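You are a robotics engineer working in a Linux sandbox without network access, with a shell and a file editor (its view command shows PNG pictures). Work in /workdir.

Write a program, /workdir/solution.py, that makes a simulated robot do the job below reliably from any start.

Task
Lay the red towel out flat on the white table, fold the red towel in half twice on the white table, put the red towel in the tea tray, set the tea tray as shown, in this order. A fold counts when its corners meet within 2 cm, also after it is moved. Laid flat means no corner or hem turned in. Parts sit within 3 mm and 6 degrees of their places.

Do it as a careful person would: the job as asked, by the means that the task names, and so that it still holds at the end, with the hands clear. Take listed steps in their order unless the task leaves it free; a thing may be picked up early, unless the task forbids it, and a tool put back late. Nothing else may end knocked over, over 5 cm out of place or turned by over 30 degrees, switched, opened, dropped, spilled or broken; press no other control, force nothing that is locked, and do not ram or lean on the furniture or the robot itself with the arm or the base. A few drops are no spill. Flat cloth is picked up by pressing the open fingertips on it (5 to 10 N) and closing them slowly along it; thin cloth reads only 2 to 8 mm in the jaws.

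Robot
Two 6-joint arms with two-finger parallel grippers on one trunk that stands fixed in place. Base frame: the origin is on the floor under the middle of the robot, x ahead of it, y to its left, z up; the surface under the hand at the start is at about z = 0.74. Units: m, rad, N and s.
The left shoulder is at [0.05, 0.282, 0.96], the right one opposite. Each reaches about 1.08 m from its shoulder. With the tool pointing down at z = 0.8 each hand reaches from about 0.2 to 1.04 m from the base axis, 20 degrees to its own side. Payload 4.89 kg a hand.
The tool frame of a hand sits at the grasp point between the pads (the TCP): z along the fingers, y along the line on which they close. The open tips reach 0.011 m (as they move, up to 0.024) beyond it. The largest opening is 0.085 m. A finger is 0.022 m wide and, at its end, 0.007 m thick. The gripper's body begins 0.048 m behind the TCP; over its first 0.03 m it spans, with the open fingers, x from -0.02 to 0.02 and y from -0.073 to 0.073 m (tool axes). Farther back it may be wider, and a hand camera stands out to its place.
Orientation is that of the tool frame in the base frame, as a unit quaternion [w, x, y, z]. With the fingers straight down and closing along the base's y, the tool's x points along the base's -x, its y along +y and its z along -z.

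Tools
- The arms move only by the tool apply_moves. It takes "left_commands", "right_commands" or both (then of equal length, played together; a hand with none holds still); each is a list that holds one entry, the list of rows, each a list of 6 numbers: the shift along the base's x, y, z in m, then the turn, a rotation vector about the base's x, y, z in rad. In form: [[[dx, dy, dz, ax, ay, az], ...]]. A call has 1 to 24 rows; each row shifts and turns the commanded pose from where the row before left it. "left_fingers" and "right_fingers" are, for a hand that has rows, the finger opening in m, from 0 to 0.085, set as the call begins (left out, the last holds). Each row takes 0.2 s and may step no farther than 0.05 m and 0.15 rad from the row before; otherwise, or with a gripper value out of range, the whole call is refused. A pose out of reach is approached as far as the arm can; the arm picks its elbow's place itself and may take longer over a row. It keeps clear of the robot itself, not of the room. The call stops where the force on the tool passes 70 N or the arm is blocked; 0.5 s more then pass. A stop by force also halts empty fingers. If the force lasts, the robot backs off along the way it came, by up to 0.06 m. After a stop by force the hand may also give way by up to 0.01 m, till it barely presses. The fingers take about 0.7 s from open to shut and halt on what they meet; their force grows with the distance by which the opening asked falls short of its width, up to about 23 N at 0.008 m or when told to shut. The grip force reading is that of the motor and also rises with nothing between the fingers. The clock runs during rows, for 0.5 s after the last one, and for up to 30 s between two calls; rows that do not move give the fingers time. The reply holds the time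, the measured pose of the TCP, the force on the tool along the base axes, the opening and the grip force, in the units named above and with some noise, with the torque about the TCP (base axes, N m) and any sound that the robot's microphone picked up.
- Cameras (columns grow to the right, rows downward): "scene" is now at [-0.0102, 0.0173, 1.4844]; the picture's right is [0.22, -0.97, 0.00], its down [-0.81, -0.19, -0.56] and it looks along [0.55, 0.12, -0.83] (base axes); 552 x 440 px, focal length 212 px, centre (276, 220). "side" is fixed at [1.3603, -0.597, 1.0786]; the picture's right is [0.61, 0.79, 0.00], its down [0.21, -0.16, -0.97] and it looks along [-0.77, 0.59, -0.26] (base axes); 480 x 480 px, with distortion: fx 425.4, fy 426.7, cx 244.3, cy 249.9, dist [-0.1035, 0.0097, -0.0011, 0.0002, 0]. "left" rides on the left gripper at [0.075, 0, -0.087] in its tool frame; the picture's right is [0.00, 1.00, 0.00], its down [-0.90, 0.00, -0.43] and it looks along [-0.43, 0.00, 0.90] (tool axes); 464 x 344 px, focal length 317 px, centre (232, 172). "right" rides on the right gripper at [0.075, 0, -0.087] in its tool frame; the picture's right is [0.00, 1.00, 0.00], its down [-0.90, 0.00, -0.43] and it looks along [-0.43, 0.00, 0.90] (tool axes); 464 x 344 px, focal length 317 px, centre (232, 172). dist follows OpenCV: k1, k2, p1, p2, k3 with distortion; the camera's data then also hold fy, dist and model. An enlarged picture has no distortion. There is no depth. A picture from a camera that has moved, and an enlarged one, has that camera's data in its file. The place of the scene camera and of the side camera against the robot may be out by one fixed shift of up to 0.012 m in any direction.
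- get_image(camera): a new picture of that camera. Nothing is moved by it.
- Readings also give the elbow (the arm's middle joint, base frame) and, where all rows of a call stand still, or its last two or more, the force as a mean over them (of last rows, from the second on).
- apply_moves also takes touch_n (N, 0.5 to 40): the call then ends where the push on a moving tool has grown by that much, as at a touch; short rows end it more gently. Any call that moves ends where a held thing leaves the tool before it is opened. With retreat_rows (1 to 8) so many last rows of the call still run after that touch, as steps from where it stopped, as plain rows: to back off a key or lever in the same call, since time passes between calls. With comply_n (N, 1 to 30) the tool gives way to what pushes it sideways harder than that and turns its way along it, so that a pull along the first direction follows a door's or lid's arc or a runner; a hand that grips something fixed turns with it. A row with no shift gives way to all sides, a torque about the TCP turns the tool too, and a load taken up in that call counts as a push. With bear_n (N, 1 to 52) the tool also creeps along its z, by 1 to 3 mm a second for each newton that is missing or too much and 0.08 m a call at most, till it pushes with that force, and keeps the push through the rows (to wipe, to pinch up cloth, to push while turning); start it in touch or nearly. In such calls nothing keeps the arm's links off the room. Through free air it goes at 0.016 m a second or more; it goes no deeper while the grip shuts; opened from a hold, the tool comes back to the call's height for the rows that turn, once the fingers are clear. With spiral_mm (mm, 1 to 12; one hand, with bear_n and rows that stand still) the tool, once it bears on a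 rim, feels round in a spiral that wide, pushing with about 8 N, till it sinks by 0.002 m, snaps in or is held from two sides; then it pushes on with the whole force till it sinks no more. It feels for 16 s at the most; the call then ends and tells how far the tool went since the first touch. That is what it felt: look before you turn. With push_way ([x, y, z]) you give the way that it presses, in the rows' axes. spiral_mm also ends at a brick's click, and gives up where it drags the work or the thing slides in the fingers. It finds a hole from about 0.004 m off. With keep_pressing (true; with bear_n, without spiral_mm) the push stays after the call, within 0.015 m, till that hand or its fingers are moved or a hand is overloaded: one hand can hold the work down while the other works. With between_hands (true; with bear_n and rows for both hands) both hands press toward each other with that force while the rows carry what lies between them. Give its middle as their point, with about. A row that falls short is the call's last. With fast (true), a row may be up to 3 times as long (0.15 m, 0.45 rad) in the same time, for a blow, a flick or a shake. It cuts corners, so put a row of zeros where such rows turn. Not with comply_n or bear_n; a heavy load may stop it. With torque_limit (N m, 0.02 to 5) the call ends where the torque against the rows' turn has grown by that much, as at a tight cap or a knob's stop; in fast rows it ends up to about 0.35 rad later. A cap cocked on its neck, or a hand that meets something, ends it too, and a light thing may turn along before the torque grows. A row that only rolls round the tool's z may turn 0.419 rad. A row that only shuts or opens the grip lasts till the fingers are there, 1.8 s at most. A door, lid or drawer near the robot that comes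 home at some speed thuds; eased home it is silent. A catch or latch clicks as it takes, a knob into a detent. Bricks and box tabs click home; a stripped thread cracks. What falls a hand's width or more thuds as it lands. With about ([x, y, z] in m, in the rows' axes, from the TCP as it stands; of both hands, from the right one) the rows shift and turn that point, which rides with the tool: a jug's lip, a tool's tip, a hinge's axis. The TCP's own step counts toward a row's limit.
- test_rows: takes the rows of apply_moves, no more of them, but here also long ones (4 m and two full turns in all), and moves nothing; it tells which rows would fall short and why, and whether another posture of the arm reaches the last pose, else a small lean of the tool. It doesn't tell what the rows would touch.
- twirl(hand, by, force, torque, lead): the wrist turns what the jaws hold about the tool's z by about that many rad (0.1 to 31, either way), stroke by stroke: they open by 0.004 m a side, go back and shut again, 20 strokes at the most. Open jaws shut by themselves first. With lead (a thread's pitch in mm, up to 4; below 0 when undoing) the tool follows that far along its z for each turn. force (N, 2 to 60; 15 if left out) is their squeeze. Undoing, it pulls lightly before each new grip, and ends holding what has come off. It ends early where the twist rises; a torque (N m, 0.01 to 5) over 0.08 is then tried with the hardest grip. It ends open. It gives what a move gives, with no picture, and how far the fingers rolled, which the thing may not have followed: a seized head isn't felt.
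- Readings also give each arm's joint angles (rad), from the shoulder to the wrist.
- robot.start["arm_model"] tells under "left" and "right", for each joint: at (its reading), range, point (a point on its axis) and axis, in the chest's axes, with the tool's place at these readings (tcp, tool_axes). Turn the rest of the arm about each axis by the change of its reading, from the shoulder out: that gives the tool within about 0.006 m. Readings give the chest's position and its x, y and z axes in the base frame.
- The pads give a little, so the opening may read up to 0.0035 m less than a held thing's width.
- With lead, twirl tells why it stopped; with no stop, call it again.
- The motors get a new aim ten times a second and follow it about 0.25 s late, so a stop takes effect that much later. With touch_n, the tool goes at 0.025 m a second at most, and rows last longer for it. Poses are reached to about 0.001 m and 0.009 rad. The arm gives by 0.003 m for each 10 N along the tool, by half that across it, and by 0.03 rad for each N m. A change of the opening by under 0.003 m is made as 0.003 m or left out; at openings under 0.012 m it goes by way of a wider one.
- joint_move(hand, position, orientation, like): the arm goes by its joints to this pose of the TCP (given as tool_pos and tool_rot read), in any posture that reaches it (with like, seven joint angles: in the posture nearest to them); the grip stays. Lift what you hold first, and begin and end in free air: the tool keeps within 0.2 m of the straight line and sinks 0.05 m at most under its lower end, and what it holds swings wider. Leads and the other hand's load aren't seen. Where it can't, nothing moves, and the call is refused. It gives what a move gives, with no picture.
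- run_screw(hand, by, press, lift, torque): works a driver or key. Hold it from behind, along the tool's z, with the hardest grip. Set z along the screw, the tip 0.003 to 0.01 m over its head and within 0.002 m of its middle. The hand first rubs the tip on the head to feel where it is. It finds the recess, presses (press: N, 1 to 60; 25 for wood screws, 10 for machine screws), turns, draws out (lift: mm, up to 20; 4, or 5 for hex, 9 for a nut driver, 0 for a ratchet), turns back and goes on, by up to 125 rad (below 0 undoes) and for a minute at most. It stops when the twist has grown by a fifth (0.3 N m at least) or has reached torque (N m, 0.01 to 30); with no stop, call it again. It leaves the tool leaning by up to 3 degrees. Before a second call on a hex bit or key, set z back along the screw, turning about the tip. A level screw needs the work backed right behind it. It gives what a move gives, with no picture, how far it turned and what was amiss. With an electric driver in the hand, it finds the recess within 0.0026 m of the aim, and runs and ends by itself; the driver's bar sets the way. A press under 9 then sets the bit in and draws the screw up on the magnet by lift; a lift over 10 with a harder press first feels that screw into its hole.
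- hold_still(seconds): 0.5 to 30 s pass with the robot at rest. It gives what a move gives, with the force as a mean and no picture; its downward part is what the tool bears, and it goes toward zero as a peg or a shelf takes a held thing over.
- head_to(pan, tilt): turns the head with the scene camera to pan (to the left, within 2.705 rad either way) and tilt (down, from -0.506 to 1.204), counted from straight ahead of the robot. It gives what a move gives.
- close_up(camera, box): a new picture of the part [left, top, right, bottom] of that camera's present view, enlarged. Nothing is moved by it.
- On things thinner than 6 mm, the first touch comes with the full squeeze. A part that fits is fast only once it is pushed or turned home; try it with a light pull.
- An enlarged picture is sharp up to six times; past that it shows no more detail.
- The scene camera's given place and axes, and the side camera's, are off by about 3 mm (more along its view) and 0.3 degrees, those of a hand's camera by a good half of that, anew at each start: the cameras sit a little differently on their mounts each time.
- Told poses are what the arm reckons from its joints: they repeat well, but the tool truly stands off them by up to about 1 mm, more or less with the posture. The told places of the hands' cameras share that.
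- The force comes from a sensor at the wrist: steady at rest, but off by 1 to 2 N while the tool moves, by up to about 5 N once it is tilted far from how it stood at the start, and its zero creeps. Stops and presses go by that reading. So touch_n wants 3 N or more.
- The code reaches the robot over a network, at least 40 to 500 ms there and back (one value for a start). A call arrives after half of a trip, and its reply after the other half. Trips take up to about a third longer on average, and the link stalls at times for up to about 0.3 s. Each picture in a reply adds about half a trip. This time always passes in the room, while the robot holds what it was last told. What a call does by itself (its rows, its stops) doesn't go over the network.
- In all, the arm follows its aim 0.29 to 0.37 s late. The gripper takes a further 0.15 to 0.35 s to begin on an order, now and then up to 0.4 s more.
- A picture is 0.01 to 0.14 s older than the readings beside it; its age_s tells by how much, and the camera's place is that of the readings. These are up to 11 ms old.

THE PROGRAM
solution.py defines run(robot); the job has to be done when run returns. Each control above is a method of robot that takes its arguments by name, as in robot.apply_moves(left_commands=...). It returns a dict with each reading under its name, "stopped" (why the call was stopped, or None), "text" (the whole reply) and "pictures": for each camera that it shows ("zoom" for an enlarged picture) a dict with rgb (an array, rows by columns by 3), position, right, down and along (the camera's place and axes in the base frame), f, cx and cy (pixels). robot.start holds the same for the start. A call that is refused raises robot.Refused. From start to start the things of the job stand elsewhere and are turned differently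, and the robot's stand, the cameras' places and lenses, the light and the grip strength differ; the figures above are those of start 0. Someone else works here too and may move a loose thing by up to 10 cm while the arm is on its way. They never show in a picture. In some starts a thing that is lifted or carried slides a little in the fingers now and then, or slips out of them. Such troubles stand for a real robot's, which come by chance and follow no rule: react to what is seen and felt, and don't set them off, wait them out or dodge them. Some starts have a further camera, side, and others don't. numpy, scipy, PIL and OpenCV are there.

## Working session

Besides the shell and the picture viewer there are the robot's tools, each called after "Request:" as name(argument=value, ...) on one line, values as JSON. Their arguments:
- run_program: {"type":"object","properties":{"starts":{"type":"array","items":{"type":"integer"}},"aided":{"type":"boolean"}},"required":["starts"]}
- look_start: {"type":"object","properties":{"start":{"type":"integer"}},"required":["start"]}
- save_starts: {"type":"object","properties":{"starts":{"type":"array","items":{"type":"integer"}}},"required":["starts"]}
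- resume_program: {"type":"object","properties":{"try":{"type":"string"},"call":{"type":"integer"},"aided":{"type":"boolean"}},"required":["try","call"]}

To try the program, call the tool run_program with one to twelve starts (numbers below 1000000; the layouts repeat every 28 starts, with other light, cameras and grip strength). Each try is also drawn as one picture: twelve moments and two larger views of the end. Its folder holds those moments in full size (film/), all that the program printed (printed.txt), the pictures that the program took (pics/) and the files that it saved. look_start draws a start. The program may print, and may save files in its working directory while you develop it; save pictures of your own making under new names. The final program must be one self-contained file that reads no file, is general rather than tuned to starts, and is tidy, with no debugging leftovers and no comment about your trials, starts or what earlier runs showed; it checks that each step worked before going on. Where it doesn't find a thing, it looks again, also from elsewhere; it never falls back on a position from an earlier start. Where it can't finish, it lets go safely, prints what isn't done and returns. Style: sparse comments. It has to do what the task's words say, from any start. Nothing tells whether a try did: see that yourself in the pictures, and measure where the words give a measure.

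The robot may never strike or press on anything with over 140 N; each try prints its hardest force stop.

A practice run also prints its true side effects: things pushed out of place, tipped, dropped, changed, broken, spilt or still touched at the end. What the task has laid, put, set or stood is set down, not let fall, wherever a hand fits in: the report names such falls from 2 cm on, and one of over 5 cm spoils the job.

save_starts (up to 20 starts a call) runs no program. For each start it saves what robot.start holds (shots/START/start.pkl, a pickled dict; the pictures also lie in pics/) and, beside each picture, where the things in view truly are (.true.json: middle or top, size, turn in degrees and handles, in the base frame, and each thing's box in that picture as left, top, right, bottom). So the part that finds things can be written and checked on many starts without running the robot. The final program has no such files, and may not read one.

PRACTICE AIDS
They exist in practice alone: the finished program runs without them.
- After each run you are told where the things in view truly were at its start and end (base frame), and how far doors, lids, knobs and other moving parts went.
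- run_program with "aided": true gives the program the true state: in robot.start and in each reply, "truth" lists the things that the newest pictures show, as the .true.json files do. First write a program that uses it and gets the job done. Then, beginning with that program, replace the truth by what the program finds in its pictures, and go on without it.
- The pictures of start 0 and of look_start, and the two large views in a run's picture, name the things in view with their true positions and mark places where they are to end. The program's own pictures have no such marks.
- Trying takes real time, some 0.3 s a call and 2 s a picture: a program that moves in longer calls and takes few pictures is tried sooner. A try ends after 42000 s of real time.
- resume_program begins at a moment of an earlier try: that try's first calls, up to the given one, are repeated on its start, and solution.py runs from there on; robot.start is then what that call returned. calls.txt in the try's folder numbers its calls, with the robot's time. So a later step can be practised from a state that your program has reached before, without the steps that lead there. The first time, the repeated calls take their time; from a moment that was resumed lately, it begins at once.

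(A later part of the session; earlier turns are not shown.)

```bash
cd /workdir; cat src/f_tea.py
```

```text
# ---------------------------------------------------------------- seeing the tea set

Kind = namedtuple("Kind", "name circles radius tall hold")  # circles: (height, radius) of its plainest edges
Thing = namedtuple("Thing", "kind at")
HOLDER = Kind("glass holder", ((0.028, 0.0227),), 0.024, 0.03, 0.010)
GLASS = Kind("tea glass", ((0.079, 0.024),), 0.025, 0.08, 0.05)
SHAKER = Kind("sugar shaker", ((0.046, 0.025), (0.062, 0.005)), 0.028, 0.064, 0.019)
RING = Kind("ring", ((0.008, 0.027),), 0.029, 0.01, None)
WIDE_RING = RING._replace(circles=((0.008, 0.031),))
COUNT = {HOLDER: 3, GLASS: 3, SHAKER: 1}
TRAY, TRAY_FLOOR, TRAY_TOP = 0.29, TABLE_Z + 0.004, TABLE_Z + 0.024
RINGS = np.array([[-0.105, 0.101], [-0.04, 0.101], [0.025, 0.101], [0.099, 0.101]])  # from the tray's middle
TOWEL_BAY = np.array([0.0, -0.043])


def likeness(views, kind, grid, base):
    """For each cell, how well the edges in the views run along the circles of a thing standing there."""
    total = 0.0
    for height, radius in kind.circles:
        points = grid.points(base + height)
        edges, count = 0.0, 0.0
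        for view in views:
            image = np.sqrt(view.sample(view.rgb, points) + 20)
            gx, gy = (ndimage.gaussian_filter(image, (0.8, 0.8, 0), order=o) for o in ((1, 0, 0), (0, 1, 0)))
            sees = ndimage.binary_erosion(view.sees(points), iterations=3)
            edges = edges + sees * ((gx + 1j * gy) ** 2).sum(2) / ((gx ** 2 + gy ** 2).sum(2) + 0.015)
            count = count + sees
        reach = int(radius / grid.step) + 4
        i, j = np.mgrid[-reach:reach + 1, -reach:reach + 1]
        ring = np.exp(-(np.hypot(i, j) - radius / grid.step) ** 2)
        kernel = ring / ring.sum() * np.exp(-2j * np.arctan2(j, i))
        total = total + signal.fftconvolve(edges / np.maximum(count, 0.6 * len(views)), kernel, "same").real
    return total / len(kind.circles)


def peak(score, grid):
    """The place and the value of a score's summit."""
    top = np.array(np.unravel_index(score.argmax(), score.shape))
    low = np.maximum(top - 3, 0)
    patch = score[low[0]:top[0] + 4, low[1]:top[1] + 4]
    return grid.place(low + ndimage.center_of_mass(np.maximum(patch - score.max() + 0.15, 0))), score.max()


def golden(r, g, b):
    return (g - b > 0.28 * (r + 20)) & (g > 0.6 * r)


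def teal(r, g, b):
    return np.minimum(g, b) > 1.3 * r + 6


def share(views, grid, z, colour):
    """For each cell, the share of the views that see it in a colour."""
    points = grid.points(z)
    sees = [view.sees(points) for view in views]
    hits = [seen & colour(*np.moveaxis(view.sample(view.rgb, points), 2, 0)) for view, seen in zip(views, sees)]
    return (np.sum(hits, 0) / np.maximum(np.sum(sees, 0), 1)).astype(np.float32)


def find_things(views, grid):
    scores = {kind: likeness(views, kind, grid, TABLE_Z + 0.002) for kind in COUNT}
    body = np.minimum(cv2.blur(share(views, grid, TABLE_Z + 0.03, teal), (61, 61)), 0.1) * 3
    scores[SHAKER] += 2 * body - 0.3
    scores[HOLDER] -= 0.5 * cv2.blur(share(views, grid, TABLE_Z + 0.03, golden), (31, 31))
    cells, things = grid.points(0)[..., :2], []
    while scores:
        kind = max(scores, key=lambda k: scores[k].max())
        at, score = peak(scores[kind], grid)
        if score < 0.4:
            break
        things.append(Thing(kind, at))
        if sum(t.kind == kind for t in things) == COUNT[kind]:
            del scores[kind]
        for other in scores.values():
            other[np.linalg.norm(cells - at, axis=2) < 0.04] = 0
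    return things


def find_tray(views, grid):
    """The middle of the golden square and the bearing of one of its sides."""
    mask = largest(cv2.morphologyEx((share(views, grid, TRAY_TOP, golden) > 0.6).astype(np.uint8),
                                    cv2.MORPH_OPEN, disc(1)) > 0)
    if mask.sum() * grid.step ** 2 < 0.01:
        raise Trouble("the tray is not in sight")
    box = cv2.boxPoints(cv2.minAreaRect(grid.place(np.argwhere(mask)).astype(np.float32))).astype(float)
    if abs(sides(box) - TRAY).max() > 0.025:
        raise Trouble("the tray is not in full view")
    return box.mean(0), bearing(box[1] - box[0])


# ---------------------------------------------------------------- setting the tray

Job = namedtuple("Job", "kind ring seat base")  # base: the height at which the part then stands
JOBS = ([Job(HOLDER, k, RING, TRAY_FLOOR) for k in range(3)]
        + [Job(GLASS, k, HOLDER, TRAY_FLOOR + 0.003) for k in range(3)] + [Job(SHAKER, 3, WIDE_RING, TRAY_FLOOR)])
OVER_ALL = TABLE_Z + 0.11


def off_line(point, a, b):
    along = np.clip((point - a) @ (b - a) / max(dist(a, b) ** 2, 1e-9), 0, 1)
    return dist(point, a + along * (b - a))


class TeaSet:
    """The right hand's work at the tray."""

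    def __init__(self, arms, edge):
        self.arms, self.edge = arms, edge
        self.middle = self.angle = None
        self.things = []
        self.bias = np.zeros(2)  # of the hand camera, at yaw 0
        self.done = []

    def on_tray(self, offset, angle=None):
        return self.middle + turn(z=self.angle if angle is None else angle)[:2, :2] @ offset

    def survey(self, aside=0.0):
        """Find the tray and the parts in views from three places."""
        arms, views = self.arms, []
        arms.travel({"left": pose((0.85, 0.3), 1.1, lean=(0.3, 0))}, 0.9, fingers=OPEN)
        for x in (0.56, 0.42, 0.32):
            spot = pose((x + aside, self.edge + 0.43 - abs(aside)), 1.01 + abs(aside), -1.35)
            arms.travel({"right": spot}, 0.95, fingers=OPEN, rest=1)
            views.append(arms.look("right"))
        grid = Grid((0.2, self.edge), (0.8, self.edge + 0.58), 0.001)
        self.middle, angle = find_tray(views, grid)
        angles = wrap(angle + np.arange(4) * np.pi / 2)
        if self.angle is None:
            rings = ndimage.maximum_filter(likeness(views, RING, grid, TRAY_FLOOR), 21)
            self.angle = max(angles, key=lambda a: grid.at(rings, [self.on_tray(r, a) for r in RINGS[:3]]).sum())
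        self.angle = min(angles, key=lambda a: abs(wrap(a - self.angle)))
        self.things = find_things(views, grid)

    def take_stock(self):
        for aside in (0.0, 0.05):
            try:
                return self.survey(aside)
            except Trouble as trouble:
                print("Looking again:", trouble)
        return self.survey(-0.04)

    def pinpoint(self, kind, at, base, yaw):
        """The exact middle of a thing, from a look straight over it."""
        for _ in range(2):
            self.arms.travel({"right": pose(at, max(OVER_ALL, base + kind.tall + 0.055), yaw)}, OVER_ALL,
                             fingers=OPEN, rest=2)
            grid = Grid(at - 0.055, at + 0.055, 0.001)
            found, score = peak(likeness([self.arms.look("right")], kind, grid, base), grid)
            found -= turn(z=yaw)[:2, :2] @ self.bias
            if score < 0.4:
                raise Trouble(f"the {kind.name} is not where it was")
            if dist(found, at) < 0.012:
                break
            at = found
        return found

    def calibrate(self):
        """Find the hand camera's error from two opposite looks at one ring."""
        self.bias = np.zeros(2)
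        back, front = (self.pinpoint(RING, self.on_tray(RINGS[2]), TRAY_FLOOR, yaw) for yaw in (np.pi, 0.0))
        if dist(back, front) > 0.016:
            raise Trouble("two looks at a ring disagree")
        self.bias = (front - back) / 2

    def roomy_yaw(self, kind, at, base):
        """The yaw at which the fingers around a part keep clearest of its neighbours."""

        def room(yaw):
            least = 0.012
            for other in self.things:
                rise = TABLE_Z + other.kind.tall + 0.005 - base - kind.hold
                if rise > 0 and dist(other.at, at) > 0.02:
                    hand = np.interp(rise, (0.02, 0.045, 0.07), (0.012, 0.018, 0.022)), \
                        kind.radius + np.interp(rise, (0.02, 0.045, 0.07), (0.018, 0.036, 0.046))
                    beyond = abs((other.at - at) @ turn(z=yaw)[:2, :2]) - hand
                    least = min(least, np.linalg.norm(np.maximum(beyond, 0)) - other.kind.radius)
            return least - 0.002 * abs(yaw - 0.2 * (at[0] < 0.3))

        return max(np.arange(-0.6, 2.6, 0.1), key=room)

    def carry_height(self, kind, start, goal):
        """The least height of a part's foot on the way between two places."""
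        height = TRAY_TOP + 0.02
        for other in self.things:
            gap, top = off_line(other.at, start, goal) - other.kind.radius, TABLE_Z + other.kind.tall + 0.008
            if dist(other.at, start) > 0.02 and gap < 0.08:
                height = max(height, top + 0.008 if gap < kind.radius + 0.015 else top - kind.hold - 0.01)
        return height

    def holding(self, kind):
        if not -0.008 < self.arms.width("right") - 2 * kind.radius < 0.004:
            raise Trouble(f"the {kind.name} is not in the fingers")

    def pick(self, part):
        arms, kind = self.arms, part.kind
        yaw = self.roomy_yaw(kind, part.at, TABLE_Z)
        at = self.pinpoint(kind, part.at, TABLE_Z, yaw)
        arms.grip(["right"], 2 * kind.radius + 0.014, 1)
        arms.move({"right": pose(at, max(OVER_ALL - 0.02, TABLE_Z + kind.tall + 0.02), yaw)}, 0.15)
        if arms.feel("right", pose(at, TABLE_Z + kind.hold, yaw), 5):
            raise Trouble(f"the fingers met something at the {kind.name}")
        arms.grip(["right"], 0.0, 4)
        self.holding(kind)
        return at

    def set_down(self, kind, at, base, rim, yaw):
        """Lower the held part past a rim till it stands; tells whether it got down to its base."""
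        arms = self.arms

        def lack():
            return arms.pose("right")[2] - kind.hold - base

        arms.move({"right": pose(at, rim + kind.hold + 0.008, yaw)}, 0.1, rest=1)
        self.holding(kind)
        arms.feel("right", pose(at, base + kind.hold - 0.006, yaw), 4, 0.012)
        if lack() > 0.004 and rim > base:
            arms.grip(["right"], None, 4, bear_n=8, spiral_mm=4)
        return lack() < 0.004

    def release(self):
        arms = self.arms
        arms.grip(["right"], min(arms.width("right") + 0.011, OPEN), 3)
        arms.move({"right": shifted(arms.pose("right"), z=0.03)}, 0.08)

    def carry(self, kind, start, goal, yaw):
        here = self.arms.pose("right")
        z = self.carry_height(kind, start, goal) + kind.hold
        self.arms.move({"right": [pose(here, z, here[3]), pose(goal, z, yaw)]}, 0.12)
        self.holding(kind)

    def bring(self, job):
        kind, seat = job.kind, self.on_tray(RINGS[job.ring])
        taken = [self.on_tray(RINGS[other.ring]) for other in self.done if other.kind == kind]
        free = [t for t in self.things if t.kind == kind and all(dist(t.at, at) > 0.02 for at in taken)]
        if not free:
            raise Trouble(f"no {kind.name} is in sight")
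        part = min(free, key=lambda t: dist(t.at, seat) + 2 * abs(t.at[1] - seat[1]))
        yaw = wrap(2 * self.angle) / 2
        seat = self.pinpoint(job.seat, seat, TRAY_FLOOR, yaw)
        start = self.pick(part)
        self.things = [t for t in self.things if t is not part]
        self.carry(kind, start, seat, yaw)
        if not self.set_down(kind, seat, job.base, TRAY_FLOOR + job.seat.tall, yaw):
            yaw = self.roomy_yaw(kind, start, TABLE_Z)
            self.carry(kind, seat, start, yaw)
            self.set_down(kind, start, TABLE_Z, TABLE_Z, yaw)
            raise Trouble(f"the {kind.name} did not go into its place")
        self.release()
        self.things.append(Thing(kind, seat))
        if dist(self.pinpoint(kind, seat, job.base, yaw), seat) > 0.003:
            raise Trouble(f"the {kind.name} is off its place")

    def set_tray(self):
        self.take_stock()
        self.calibrate()
        for job in JOBS:
            for _ in range(4):
                try:
                    self.bring(job)
                    self.done.append(job)
                    break
                except Trouble as trouble:
                    print("Trying again:", trouble)
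                    self.release()
                    self.take_stock()
            else:
                raise Trouble(f"a {job.kind.name} is not in its place")
```

```bash
cd /workdir; cat src/c_outline.py src/d_towel.py
```

```text
# ---------------------------------------------------------------- seeing the towel

LONG, SHORT = 0.455, 0.312
TOP = Grid((0.2, -0.5), (1.3, 0.5), 0.001)
Corner = namedtuple("Corner", "at inward angle")


def redness(view):
    r, g, b = np.moveaxis(cv2.GaussianBlur(view.rgb, (0, 0), 0.6), 2, 0)
    return (r - g - 1.5 * abs(g - b)) / (r + 25) * (r > 45)


def closed(mask):
    return cv2.morphologyEx(mask.astype(np.uint8), cv2.MORPH_CLOSE, disc(8)) > 0


def largest(mask):
    labels, count = ndimage.label(mask)
    if not count:
        return mask
    return ndimage.binary_fill_holes(labels == np.bincount(labels[mask]).argmax())


def sides(frame):
    return np.linalg.norm(frame - np.roll(frame, -1, 0), axis=1)


def bisector(frame, k):
    """The way into a frame from one of its corners."""
    return unit(unit(frame[k - 1] - frame[k]) + unit(frame[(k + 1) % 4] - frame[k]))


class Shape:
    """A patch of the table's grid."""

    def __init__(self, mask, name):
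        self.mask = largest(mask)
        self.area = self.mask.sum() * TOP.step ** 2
        if self.area < 0.003:
            raise Trouble(f"the {name} is not in sight")
        contours, _ = cv2.findContours(self.mask.astype(np.uint8), cv2.RETR_EXTERNAL,
                                       cv2.CHAIN_APPROX_NONE)
        self.cells = contours[0][:, 0, ::-1]
        self.rim = TOP.place(self.cells)
        self.middle = TOP.place(np.argwhere(self.mask).mean(0))

    def frame(self):
        """The corners of the straight-sided figure that fits the rim, from near right anticlockwise."""
        box = cv2.boxPoints(cv2.minAreaRect(self.rim.astype(np.float32))).astype(float)
        box = np.array(sorted(box, key=lambda p: bearing(p - box.mean(0))))
        lines = []
        for a, b in zip(box, np.roll(box, -1, 0)):
            way = unit(b - a)
            along, off = (self.rim - a) @ way / dist(a, b), (self.rim - a) @ left_of(way)
            side = self.rim[(abs(along - 0.5) < 0.42) & (off < 0.035)]
            if len(side) < 20:
                return box
            line = cv2.fitLine(side.astype(np.float32) * 500, cv2.DIST_HUBER, 0, 0.01, 0.001).ravel()
            lines.append((left_of(line[:2]), left_of(line[:2]) @ line[2:] / 500))
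        return np.array([np.linalg.solve([m, n], [p, q])
                         for (m, p), (n, q) in zip(lines[-1:] + lines, lines)], float)

    def dents(self, frame):
        """For each corner of the frame, how far the cloth falls short of the frame's sides around it."""
        gap = cv2.distanceTransform((~self.mask).astype(np.uint8), cv2.DIST_L2, 5) * TOP.step
        return np.array([max(TOP.at(gap, np.linspace(frame[k], (frame[k] + frame[j % 4]) / 2, 80)).max()
                             for j in (k - 1, k + 1)) for k in range(4)])


class Outline(Shape):
    """The towel's shape on the table; a later view overrides an earlier one where it sees."""

    def __init__(self, views, z=CLOTH_Z):
        self.views = list(views)
        points = TOP.points(z)
        self.red = np.zeros(points.shape[:2], np.float32)
        hems = np.zeros_like(self.red)
        self.seen = np.zeros(self.red.shape, bool)
        self.changed = 0.0
        for view in self.views:
            image = np.maximum(redness(view), 0)
            thin = cv2.morphologyEx(image, cv2.MORPH_TOPHAT, disc(3))
            sees, red = view.sees(points), view.sample(image, points)
            old, new = (closed(part > 0.24) & sees & self.seen for part in (self.red, red))
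            self.changed = (old ^ new).sum() / max((old | new).sum(), 3000)
            self.red[sees], hems[sees] = red[sees], view.sample(thin, points)[sees]
            self.seen |= sees
        solid = largest(closed(cv2.morphologyEx((self.red > 0.24).astype(np.uint8), cv2.MORPH_OPEN, disc(2))))
        near = cv2.dilate(solid.astype(np.uint8), disc(12)) > 0
        # The outer stripes are as white as the table; only a thin red hem bounds them.
        super().__init__(closed(near & ((self.red > 0.24) | (hems > 0.045))), "towel")

    def spread(self):
        """The frame that the towel would fill if it lay flat."""
        half = np.array([SHORT, LONG]) / 2

        def misfit(p):
            beyond = (abs((self.rim[::6] - p[:2]) @ turn(z=p[2])[:2, :2]) - half).max(1)
            return beyond * (1 + 2 * (beyond > 0))

        frame = self.frame()
        start = [*frame.mean(0), bearing(frame[1] + frame[2] - frame[0] - frame[3])]
        p = optimize.least_squares(misfit, start, loss="soft_l1", f_scale=0.002).x
        return p[:2] + (half * [[-1, -1], [1, -1], [1, 1], [-1, 1]]) @ turn(z=p[2])[:2, :2].T

    def corners(self, radius=35, widest=2.3):
        """Points of the rim with little cloth around them."""
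        kernel = disc(radius).astype(np.float32)
        share = cv2.filter2D(self.mask.astype(np.float32), -1, kernel / kernel.sum())
        angles = 2 * np.pi * share[tuple(self.cells.T)]
        offsets = np.argwhere(kernel) - radius
        found = []
        for k in np.argsort(angles):
            if angles[k] > widest:
                break
            if all(dist(self.rim[k], other.at) > 0.04 for other in found):
                around = tuple(np.clip(self.cells[k] + offsets, 0, np.array(self.mask.shape) - 1).T)
                if self.seen[around].mean() > 0.8:
                    found.append(Corner(self.rim[k], unit(offsets[self.mask[around]].mean(0)), angles[k]))
        return found

    def along_stripes(self, points, way):
        """The share of points where the stripes run the given way."""
        inner = cv2.erode(self.mask.astype(np.uint8), disc(4))
        across, along = (inner * ndimage.gaussian_filter(self.red, 1.5, order=order)
                         for order in ((1, 0), (0, 1)))
        ahead, aside = (TOP.at(cv2.blur((across * v[0] + along * v[1]) ** 2, (41, 41)), points)
                        for v in (way, left_of(way)))
        return float(np.mean((aside > 3.5 * ahead) & (TOP.at(self.mask, points) > 0.5)))


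# ---------------------------------------------------------------- handling the towel

Pinch = namedtuple("Pinch", "opening inset skew twist")  # skew and twist turn place and hand off the bisector
DIAGONAL = Pinch(0.048, 0.058, 0.0, 0.0)  # well inside, since a sharply bent tip stays hooked
SQUARE = Pinch(0.042, 0.037, 0.22, -np.pi / 4)
ROUNDS = 10
HELD = 0.0014  # least opening with cloth in the jaws
# Height of the hand and its distance from the free end, as shares of the trailing length.
DRAPE = [(1.07, 0.0), (1.0, 0.0), (0.9, 0.2), (0.7, 0.48), (0.5, 0.69), (0.3, 0.85), (0.15, 0.93), (0.0, 1.0)]


def drape(end, way, length, drag):
    """Poses that lower hanging cloth so that its free end is trailed and never pushed."""
    return [shifted(end, -way * (length * (1 - out) + drag * up), length * up) for up, out in DRAPE]


def table_edge(view):
    """The y of the table's right edge."""
    grid = Grid((0.66, -0.5), (0.95, 0.0), 0.002)
    points = grid.points(TABLE_Z)
    rgb = view.sample(view.rgb, points)
    white = (rgb.max(2) - rgb.min(2) < 0.12 * rgb.max(2)) & (rgb.min(2) > 60) & view.sees(points)
    white = ndimage.binary_opening(white, np.ones((5, 3)))
    rows = white.any(1)
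    if rows.mean() < 0.3:
        raise Trouble("the table is not in sight")
    return float(np.percentile(grid.y[white[rows].argmax(1)], 25))


class Towel:
    def __init__(self, arms):
        self.arms = arms
        self.edge = None  # y of the table's right edge
        self.mid = None  # y of the middle of the spread towel
        self.near = 0.68  # x from where on the table is free
        self.held_side = 0  # the hem that was last in the hands: 1 far, -1 near

    def park(self):
        return pose((0.6, 0.27), 1.09)

    def survey(self):
        y = -0.06 if self.mid is None else self.mid
        self.arms.travel({"left": self.park(), "right": pose((0.65, y), 1.14, lean=(0.2, 0))},
                         0.9, fingers=OPEN, rest=1)
        view = self.arms.look("right")
        if self.mid is None:
            self.edge = table_edge(view)
            self.mid = self.edge + LONG / 2 + 0.022
        return Outline([view])

    def inspect(self, shape):
        """A sharper outline, each hand looking down on its own side."""
        spots = {}
        for hand in HANDS:
            y = self.mid + SIDE[hand] * 0.165
            spots[hand] = pose((min(shape.middle[0] - 0.02, 0.82), y), 1.02, -SIDE[hand] * np.pi / 2,
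                               (0.2, SIDE[hand] * 0.1))
        self.arms.travel(spots, 0.9, fingers=OPEN, rest=1)
        return Outline(shape.views + [self.arms.look(hand) for hand in HANDS])

    def touch_pose(self, hand, at, facing):
        """A pose with both fingertips level on the cloth, closing across the way it faces."""
        crowded = hand == "left" and at[1] > self.mid + 0.1
        liked = np.array([0.0, 0.25 if crowded else 0.0])
        options = []
        for swerve in (0, -0.2, 0.2, -0.45, 0.45, -0.8, 0.8):
            for flip in (0, -np.pi, np.pi, -2 * np.pi, 2 * np.pi):
                yaw = bearing(facing) + swerve + flip
                for lean in np.arange(-0.45, 0.46, 0.05):
                    p = pose(at, CLOTH_Z, yaw, lean * heading(yaw))
                    options.append((dist(p[4:], liked) + 1.5 * abs(swerve) + 0.4 * abs(np.sin(flip / 2)), p))
        options.sort(key=lambda option: option[0])
        for _, p in options:
            if can_roll(hand, p) and in_reach(hand, p):
                return p
        return eased(hand, next(p for _, p in options if can_roll(hand, p)))

    def pinch(self, spots, opening, newtons):
        """Pinch up the cloth at each spot; tells which hands hold some."""
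        arms = self.arms
        short_by = 0.013 * (opening / OPEN) ** 2
        arms.move({hand: [shifted(p, z=0.04), shifted(p, z=0.003 - short_by)]
                   for hand, p in spots.items()}, speed=0.12, fingers=opening)
        arms.grip(spots, opening, 4, bear_n=newtons)
        arms.grip(spots, 0.0, 4, bear_n=newtons)
        arms.play({hand: [[0, 0, 0.012, 0, 0, 0]] * 2 for hand in spots})
        return [hand for hand in spots if arms.width(hand) > HELD + 0.0004]

    def take(self, corners, shape, how):
        """Take a corner in each of the given hands."""
        corners = dict(corners)

        def spots():
            return {hand: self.touch_pose(hand, c.at + how.inset * heading(bearing(c.inward) + SIDE[hand] * how.skew),
                                          heading(bearing(c.inward) + SIDE[hand] * how.twist))
                    for hand, c in corners.items()}

        for _ in range(3):
            self.arms.travel({hand: shifted(p, z=0.12) for hand, p in spots().items()},
                             0.88, fingers=OPEN, rest=1)
            for hand, expected in corners.items():
                close = Outline(shape.views + [self.arms.look(hand)])
                near = [c for c in close.corners(widest=3.0) if dist(c.at, expected.at) < 0.05]
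                if not near:
                    raise Trouble("a corner is not where it was")
                corners[hand] = min(near, key=lambda c: c.angle + 20 * dist(c.at, expected.at))
            for hand in self.pinch(spots(), how.opening, 8):
                del corners[hand]
            if not corners:
                return
            self.arms.grip(corners, how.opening, 2)
            how = how._replace(opening=how.opening + 0.006, inset=how.inset + 0.004)
        raise Trouble("a corner could not be pinched")

    def holding(self, hands):
        if any(self.arms.width(hand) < HELD for hand in hands):
            raise Trouble("the towel slipped out of the fingers")

    def carry(self, paths, speed=0.15, **options):
        self.arms.move(paths, speed, **options)
        self.holding(paths)

    def stretch(self, x, z, yaws, most):
        """Lift the towel in both hands and draw it taut; tells the gap between the hands."""
        arms = self.arms
        gap = min(dist(arms.pose("left")[:3], arms.pose("right")[:3]), most) - 0.015
        left = self.mid + 0.2
        self.carry({"left": pose((x, left), z, yaws["left"], (0, 0.15)),
                    "right": pose((x, left - gap), z, yaws["right"])}, rest=2)
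        taut = arms.feel("right", shifted(arms.pose("right"), (gap - most) * Y), 3.0)
        self.holding(HANDS)
        return dist(*(arms.pose(hand)[:2] for hand in HANDS)) - 0.006 * taut

    def trail(self, ends, way, length, drag):
        """Draw the held hem taut and trail the towel onto the table, the hands ending about their poses."""
        start = ends["left"][0] - way * (length + drag)
        gap = self.stretch(np.clip(start, self.near + 0.06, 0.88), CLOTH_Z + SHORT + 0.01,
                           {hand: p[3] for hand, p in ends.items()}, LONG - 0.03)
        paths = {hand: drape(shifted(p, SIDE[hand] * gap / 2 * Y), way * X, length, drag)
                 for hand, p in ends.items()}
        self.carry({hand: path[0] for hand, path in paths.items()}, rest=3)
        self.carry(paths, 0.13)

    def lay_by_far_hem(self):
        length = SHORT - 0.016 - 0.7 * DIAGONAL.inset
        self.trail({hand: pose((1.03, self.mid + 0.012), CLOTH_Z + 0.008, SIDE[hand] * -2.2,
                               (0.3, 0.1 * (hand == "left"))) for hand in HANDS}, 1, length, 1.05 - self.near - length)
        self.arms.grip(HANDS, 0.03, 3)
        self.arms.shift(HANDS, 0.02 * X, 0.07)

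    def lay_by_near_hem(self):
        arms, opening = self.arms, SQUARE.opening
        pull, back = opening / 2 + 0.015, 0.016
        self.trail({hand: pose((self.near + 0.03 + pull - back, self.mid), CLOTH_Z + 0.017, -SIDE[hand] * np.pi / 2,
                               (0, 0.2 * (hand == "left"))) for hand in HANDS}, -1, SHORT - 0.04, 0.08)
        arms.shift(HANDS, back * X, -0.014, speed=0.05)
        for part in (0.0, 0.6, 1.0):
            arms.grip(HANDS, part * opening, 3, bear_n=6)
        arms.play({hand: [[-pull / 4, 0.001 * SIDE[hand], 0, 0, 0, 0]] * 4 for hand in HANDS}, bear_n=4)
        arms.shift(HANDS, z=0.07)

    def lay_by_hem(self, corners, shape, side):
        if side > 0:
            self.take(corners, shape, DIAGONAL)
            self.lay_by_far_hem()
        else:
            self.take(corners, shape, SQUARE)
            self.lay_by_near_hem()
        self.held_side = side

    def left_view(self):
        self.arms.travel({"left": pose((0.77, self.mid + 0.14), 1.07, -np.pi / 2, (0.1, 0.08))},
                         0.9, fingers=OPEN, rest=1)
        return Outline([self.arms.look("left")])

    def best_hem(self, shape, corners, least=0.45):
        """Two corners with a long hem lying on top between them, and the side that the hem is on."""
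        best, best_score = None, 0.0
        for left in corners:
            for right in corners:
                length, way = dist(left.at, right.at), unit(left.at - right.at)
                if not 0.34 < length < LONG + 0.03 or way[1] < 0.5 or max(left.at[0], right.at[0]) > 1.1:
                    continue
                line = np.linspace(right.at, left.at, 21)[3:-2]
                for side in (1, -1):
                    inward = side * left_of(way)
                    bare = np.mean(TOP.at(shape.mask, line - 0.04 * inward) < 0.5)
                    score = min(shape.along_stripes(line + 0.035 * inward, way), bare + 0.45)
                    score -= sum(0.25 * max(0.0, c.angle - 1.7) for c in (left, right)) + 1.5 * max(0, 0.43 - length)
                    rank = score + 0.5 * (side != self.held_side)
                    if score > least and rank > best_score:
                        best, best_score = ({"left": left, "right": right}, side), rank
        return best

    def open_out(self, shape, hint):
        """From a heap: take a corner, then the one opposite, till a long hem lies bare."""
        arms = self.arms
        tips = shape.corners(widest=3.0)
        self.take({"right": min(tips, key=lambda c: c.angle - 6 * dist(c.at, shape.middle)
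                                + 12 * max(0, c.at[0] - 0.95, c.at[1] - 0.1, self.mid - 0.23 - c.at[1])
                                - (hint is not None and dist(c.at, hint) < 0.06))}, shape, DIAGONAL)
        path = drape(pose((0.70, self.mid - 0.45), CLOTH_Z, 0.8), unit((-0.2, -1)), 0.544 - DIAGONAL.inset, 0.12)[:5]
        self.carry({"right": [shifted(arms.pose("right"), z=0.2), path[0]]}, 0.22, rest=3)
        self.carry({"right": path}, 0.18)
        shape, tried, across = self.left_view(), None, 0.548 - 2 * DIAGONAL.inset
        for _ in range(3):
            held = arms.pose("right")[:2]
            tips = [c for c in shape.corners(widest=2.7) if c.at[1] > held[1] + 0.15]
            if not tips:
                break
            self.take({"left": max(tips, key=lambda c: dist(c.at, held) - 0.04 * c.angle
                                   - 0.1 * (tried is not None and dist(c.at, tried) < 0.08))}, shape, DIAGONAL)
            gap = self.stretch(0.88, CLOTH_Z + 0.28, {"left": -np.pi / 2, "right": np.pi / 2}, across)
            end = np.array([self.near + 0.05, self.mid + across / 2 - 0.03])
            ends = {"left": pose(end, CLOTH_Z + 0.01, -np.pi / 2, (0, 0.2)),
                    "right": pose(end - gap * Y, CLOTH_Z + 0.02, np.pi / 2)}
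            self.carry({hand: drape(p, -X, 0.24, 0.04) for hand, p in ends.items()})
            arms.grip(["left"], 0.05, 3)
            tried = end if gap < across - 0.01 else None
            shape = self.left_view()
            in_hand = Corner(ends["right"][:2] - (DIAGONAL.inset - 0.01) * Y, Y, 0.0)
            hem = self.best_hem(shape, [c for c in shape.corners(widest=2.6)
                                        if dist(c.at, in_hand.at) > 0.12] + [in_hand], 0.2)
            if hem:
                corners, way = hem
                if corners["right"] is in_hand:
                    del corners["right"]
                else:
                    arms.grip(["right"], 0.05, 3)
                return self.lay_by_hem(corners, shape, way)
        raise Trouble("no long hem came to lie bare")

    def is_flat(self, shape):
        frame = shape.frame()
        full = sides(frame)[0::2].min() > SHORT - 0.012 and sides(frame)[1::2].min() > LONG - 0.015
        return full and shape.dents(frame).max() < 0.008

    def untuck(self, hand, corner, inward, depth):
        """Lift the cloth behind a tucked corner and set it down so that the tip trails out."""
        arms, facing = self.arms, left_of(inward)
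        spot = self.touch_pose(hand, corner + np.clip(2 * depth + 0.05, 0.072, 0.11) * inward,
                               facing * np.sign(facing[1]) * -SIDE[hand])
        arms.travel({hand: shifted(spot, z=0.1)}, 0.88, fingers=0.04)
        self.pinch({hand: spot}, 0.04, 8)
        arms.move({hand: [shifted(spot, z=0.05), shifted(spot, 0.02 * inward, 0.03),
                          shifted(spot, 0.03 * inward, 0.004)]}, 0.06)
        arms.grip([hand], 0.03, 3)
        arms.shift([hand], z=0.06)

    def smooth(self, shape, k):
        """Press on two opposite tips and draw them out to their places."""
        arms, frame = self.arms, shape.spread()
        spots, pulls = {}, {}
        for hand, j in zip(HANDS, (k % 2 + 2, k % 2)):
            inward = bisector(frame, j)
            tip = shape.rim[np.argmin(shape.rim @ inward + 0.2 * np.linalg.norm(shape.rim - frame[j], axis=1))]
            at = tip + 0.013 * inward
            at[1] = max(at[1], self.edge + 0.008)
            spots[hand] = eased(hand, pose(at, CLOTH_Z + 0.001, -SIDE[hand] * np.pi / 2, (0, 0.2 * (hand == "left"))))
            pulls[hand] = frame[j] - tip - 0.005 * inward
            pulls[hand][1] = max(pulls[hand][1], self.edge + 0.004 - at[1])
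        spots = {hand: eased(hand, shifted(p, pulls[hand] + 0.005 * X)) - pose(pulls[hand] + 0.005 * X, 0)
                 for hand, p in spots.items()}
        arms.travel({hand: shifted(p, z=0.03) for hand, p in spots.items()}, 0.86, fingers=0.0)
        arms.move(spots, 0.08)
        arms.grip(HANDS, 0.0, 3, bear_n=4)
        count = 2 + int(max(map(np.linalg.norm, pulls.values())) / 0.008)
        arms.play({hand: [[*(pull / count), 0, 0, 0, 0]] * count for hand, pull in pulls.items()}, bear_n=4)
        arms.shift(HANDS, z=0.07)

    def touch_up(self, shape):
        """Mend the corners of the spread towel one at a time, as long as they are not far off."""
        last = None
        for _ in range(5):
            frame = shape.spread()
            dents = shape.dents(frame)
            if self.is_flat(shape) or dents.max() > 0.075:
                break
            depths = [((shape.rim - frame[k]) @ bisector(frame, k)).min() for k in range(4)]
            k = int(np.argmax(dents + depths))
            sharp = any(dist(c.at, frame[k]) < depths[k] + 0.025 for c in shape.corners(15, 1.8))
            if k == last or not sharp:
                self.untuck("left" if k > 1 else "right", frame[k], bisector(frame, k), depths[k])
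                shape = self.inspect(self.survey())
            self.smooth(shape, k)
            shape, last = self.inspect(self.survey()), k
        return shape

    def let_go(self):
        """Bring whatever cloth is held down to the table and open the hands."""
        arms = self.arms
        hands = [hand for hand in HANDS if HELD < arms.width(hand) < 0.016]
        for hand in set(HANDS) - set(hands):
            arms.travel({hand: pose((0.6, 0.3 * SIDE[hand]), 1.09)}, 0.9, fingers=OPEN)
        if not hands:
            return None
        gap = min(dist(*(arms.pose(hand)[:2] for hand in HANDS)), 0.4) if len(hands) == 2 else 0.0
        paths = {}
        for hand in hands:
            here = arms.pose(hand)
            end = pose((self.near + 0.06, self.mid + SIDE[hand] * gap / 2), CLOTH_Z + 0.01, here[3],
                       (0, 0.25 * (hand == "left")))
            paths[hand] = [shifted(here, z=0.03)] + drape(end, -X, 0.26, 0.0)
        arms.move(paths, 0.18)
        arms.grip(hands, 0.05, 3)
        return arms.pose(hands[0])[:2]

    def lay_flat(self):
        hint = None
        for _ in range(ROUNDS):
            try:
                shape = self.survey()
                if shape.area > 0.85 * LONG * SHORT and self.held_side < 0:
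                    shape = self.touch_up(self.inspect(shape))
                    if self.is_flat(shape):
                        return shape
                hem = self.best_hem(shape, shape.corners(widest=2.6))
                if hem:
                    self.lay_by_hem(hem[0], shape, hem[1])
                else:
                    self.open_out(shape, hint)
                hint = None
            except Trouble as trouble:
                print("Trying again:", trouble)
                hint = self.let_go()
        raise Trouble("the towel does not lie flat")
```

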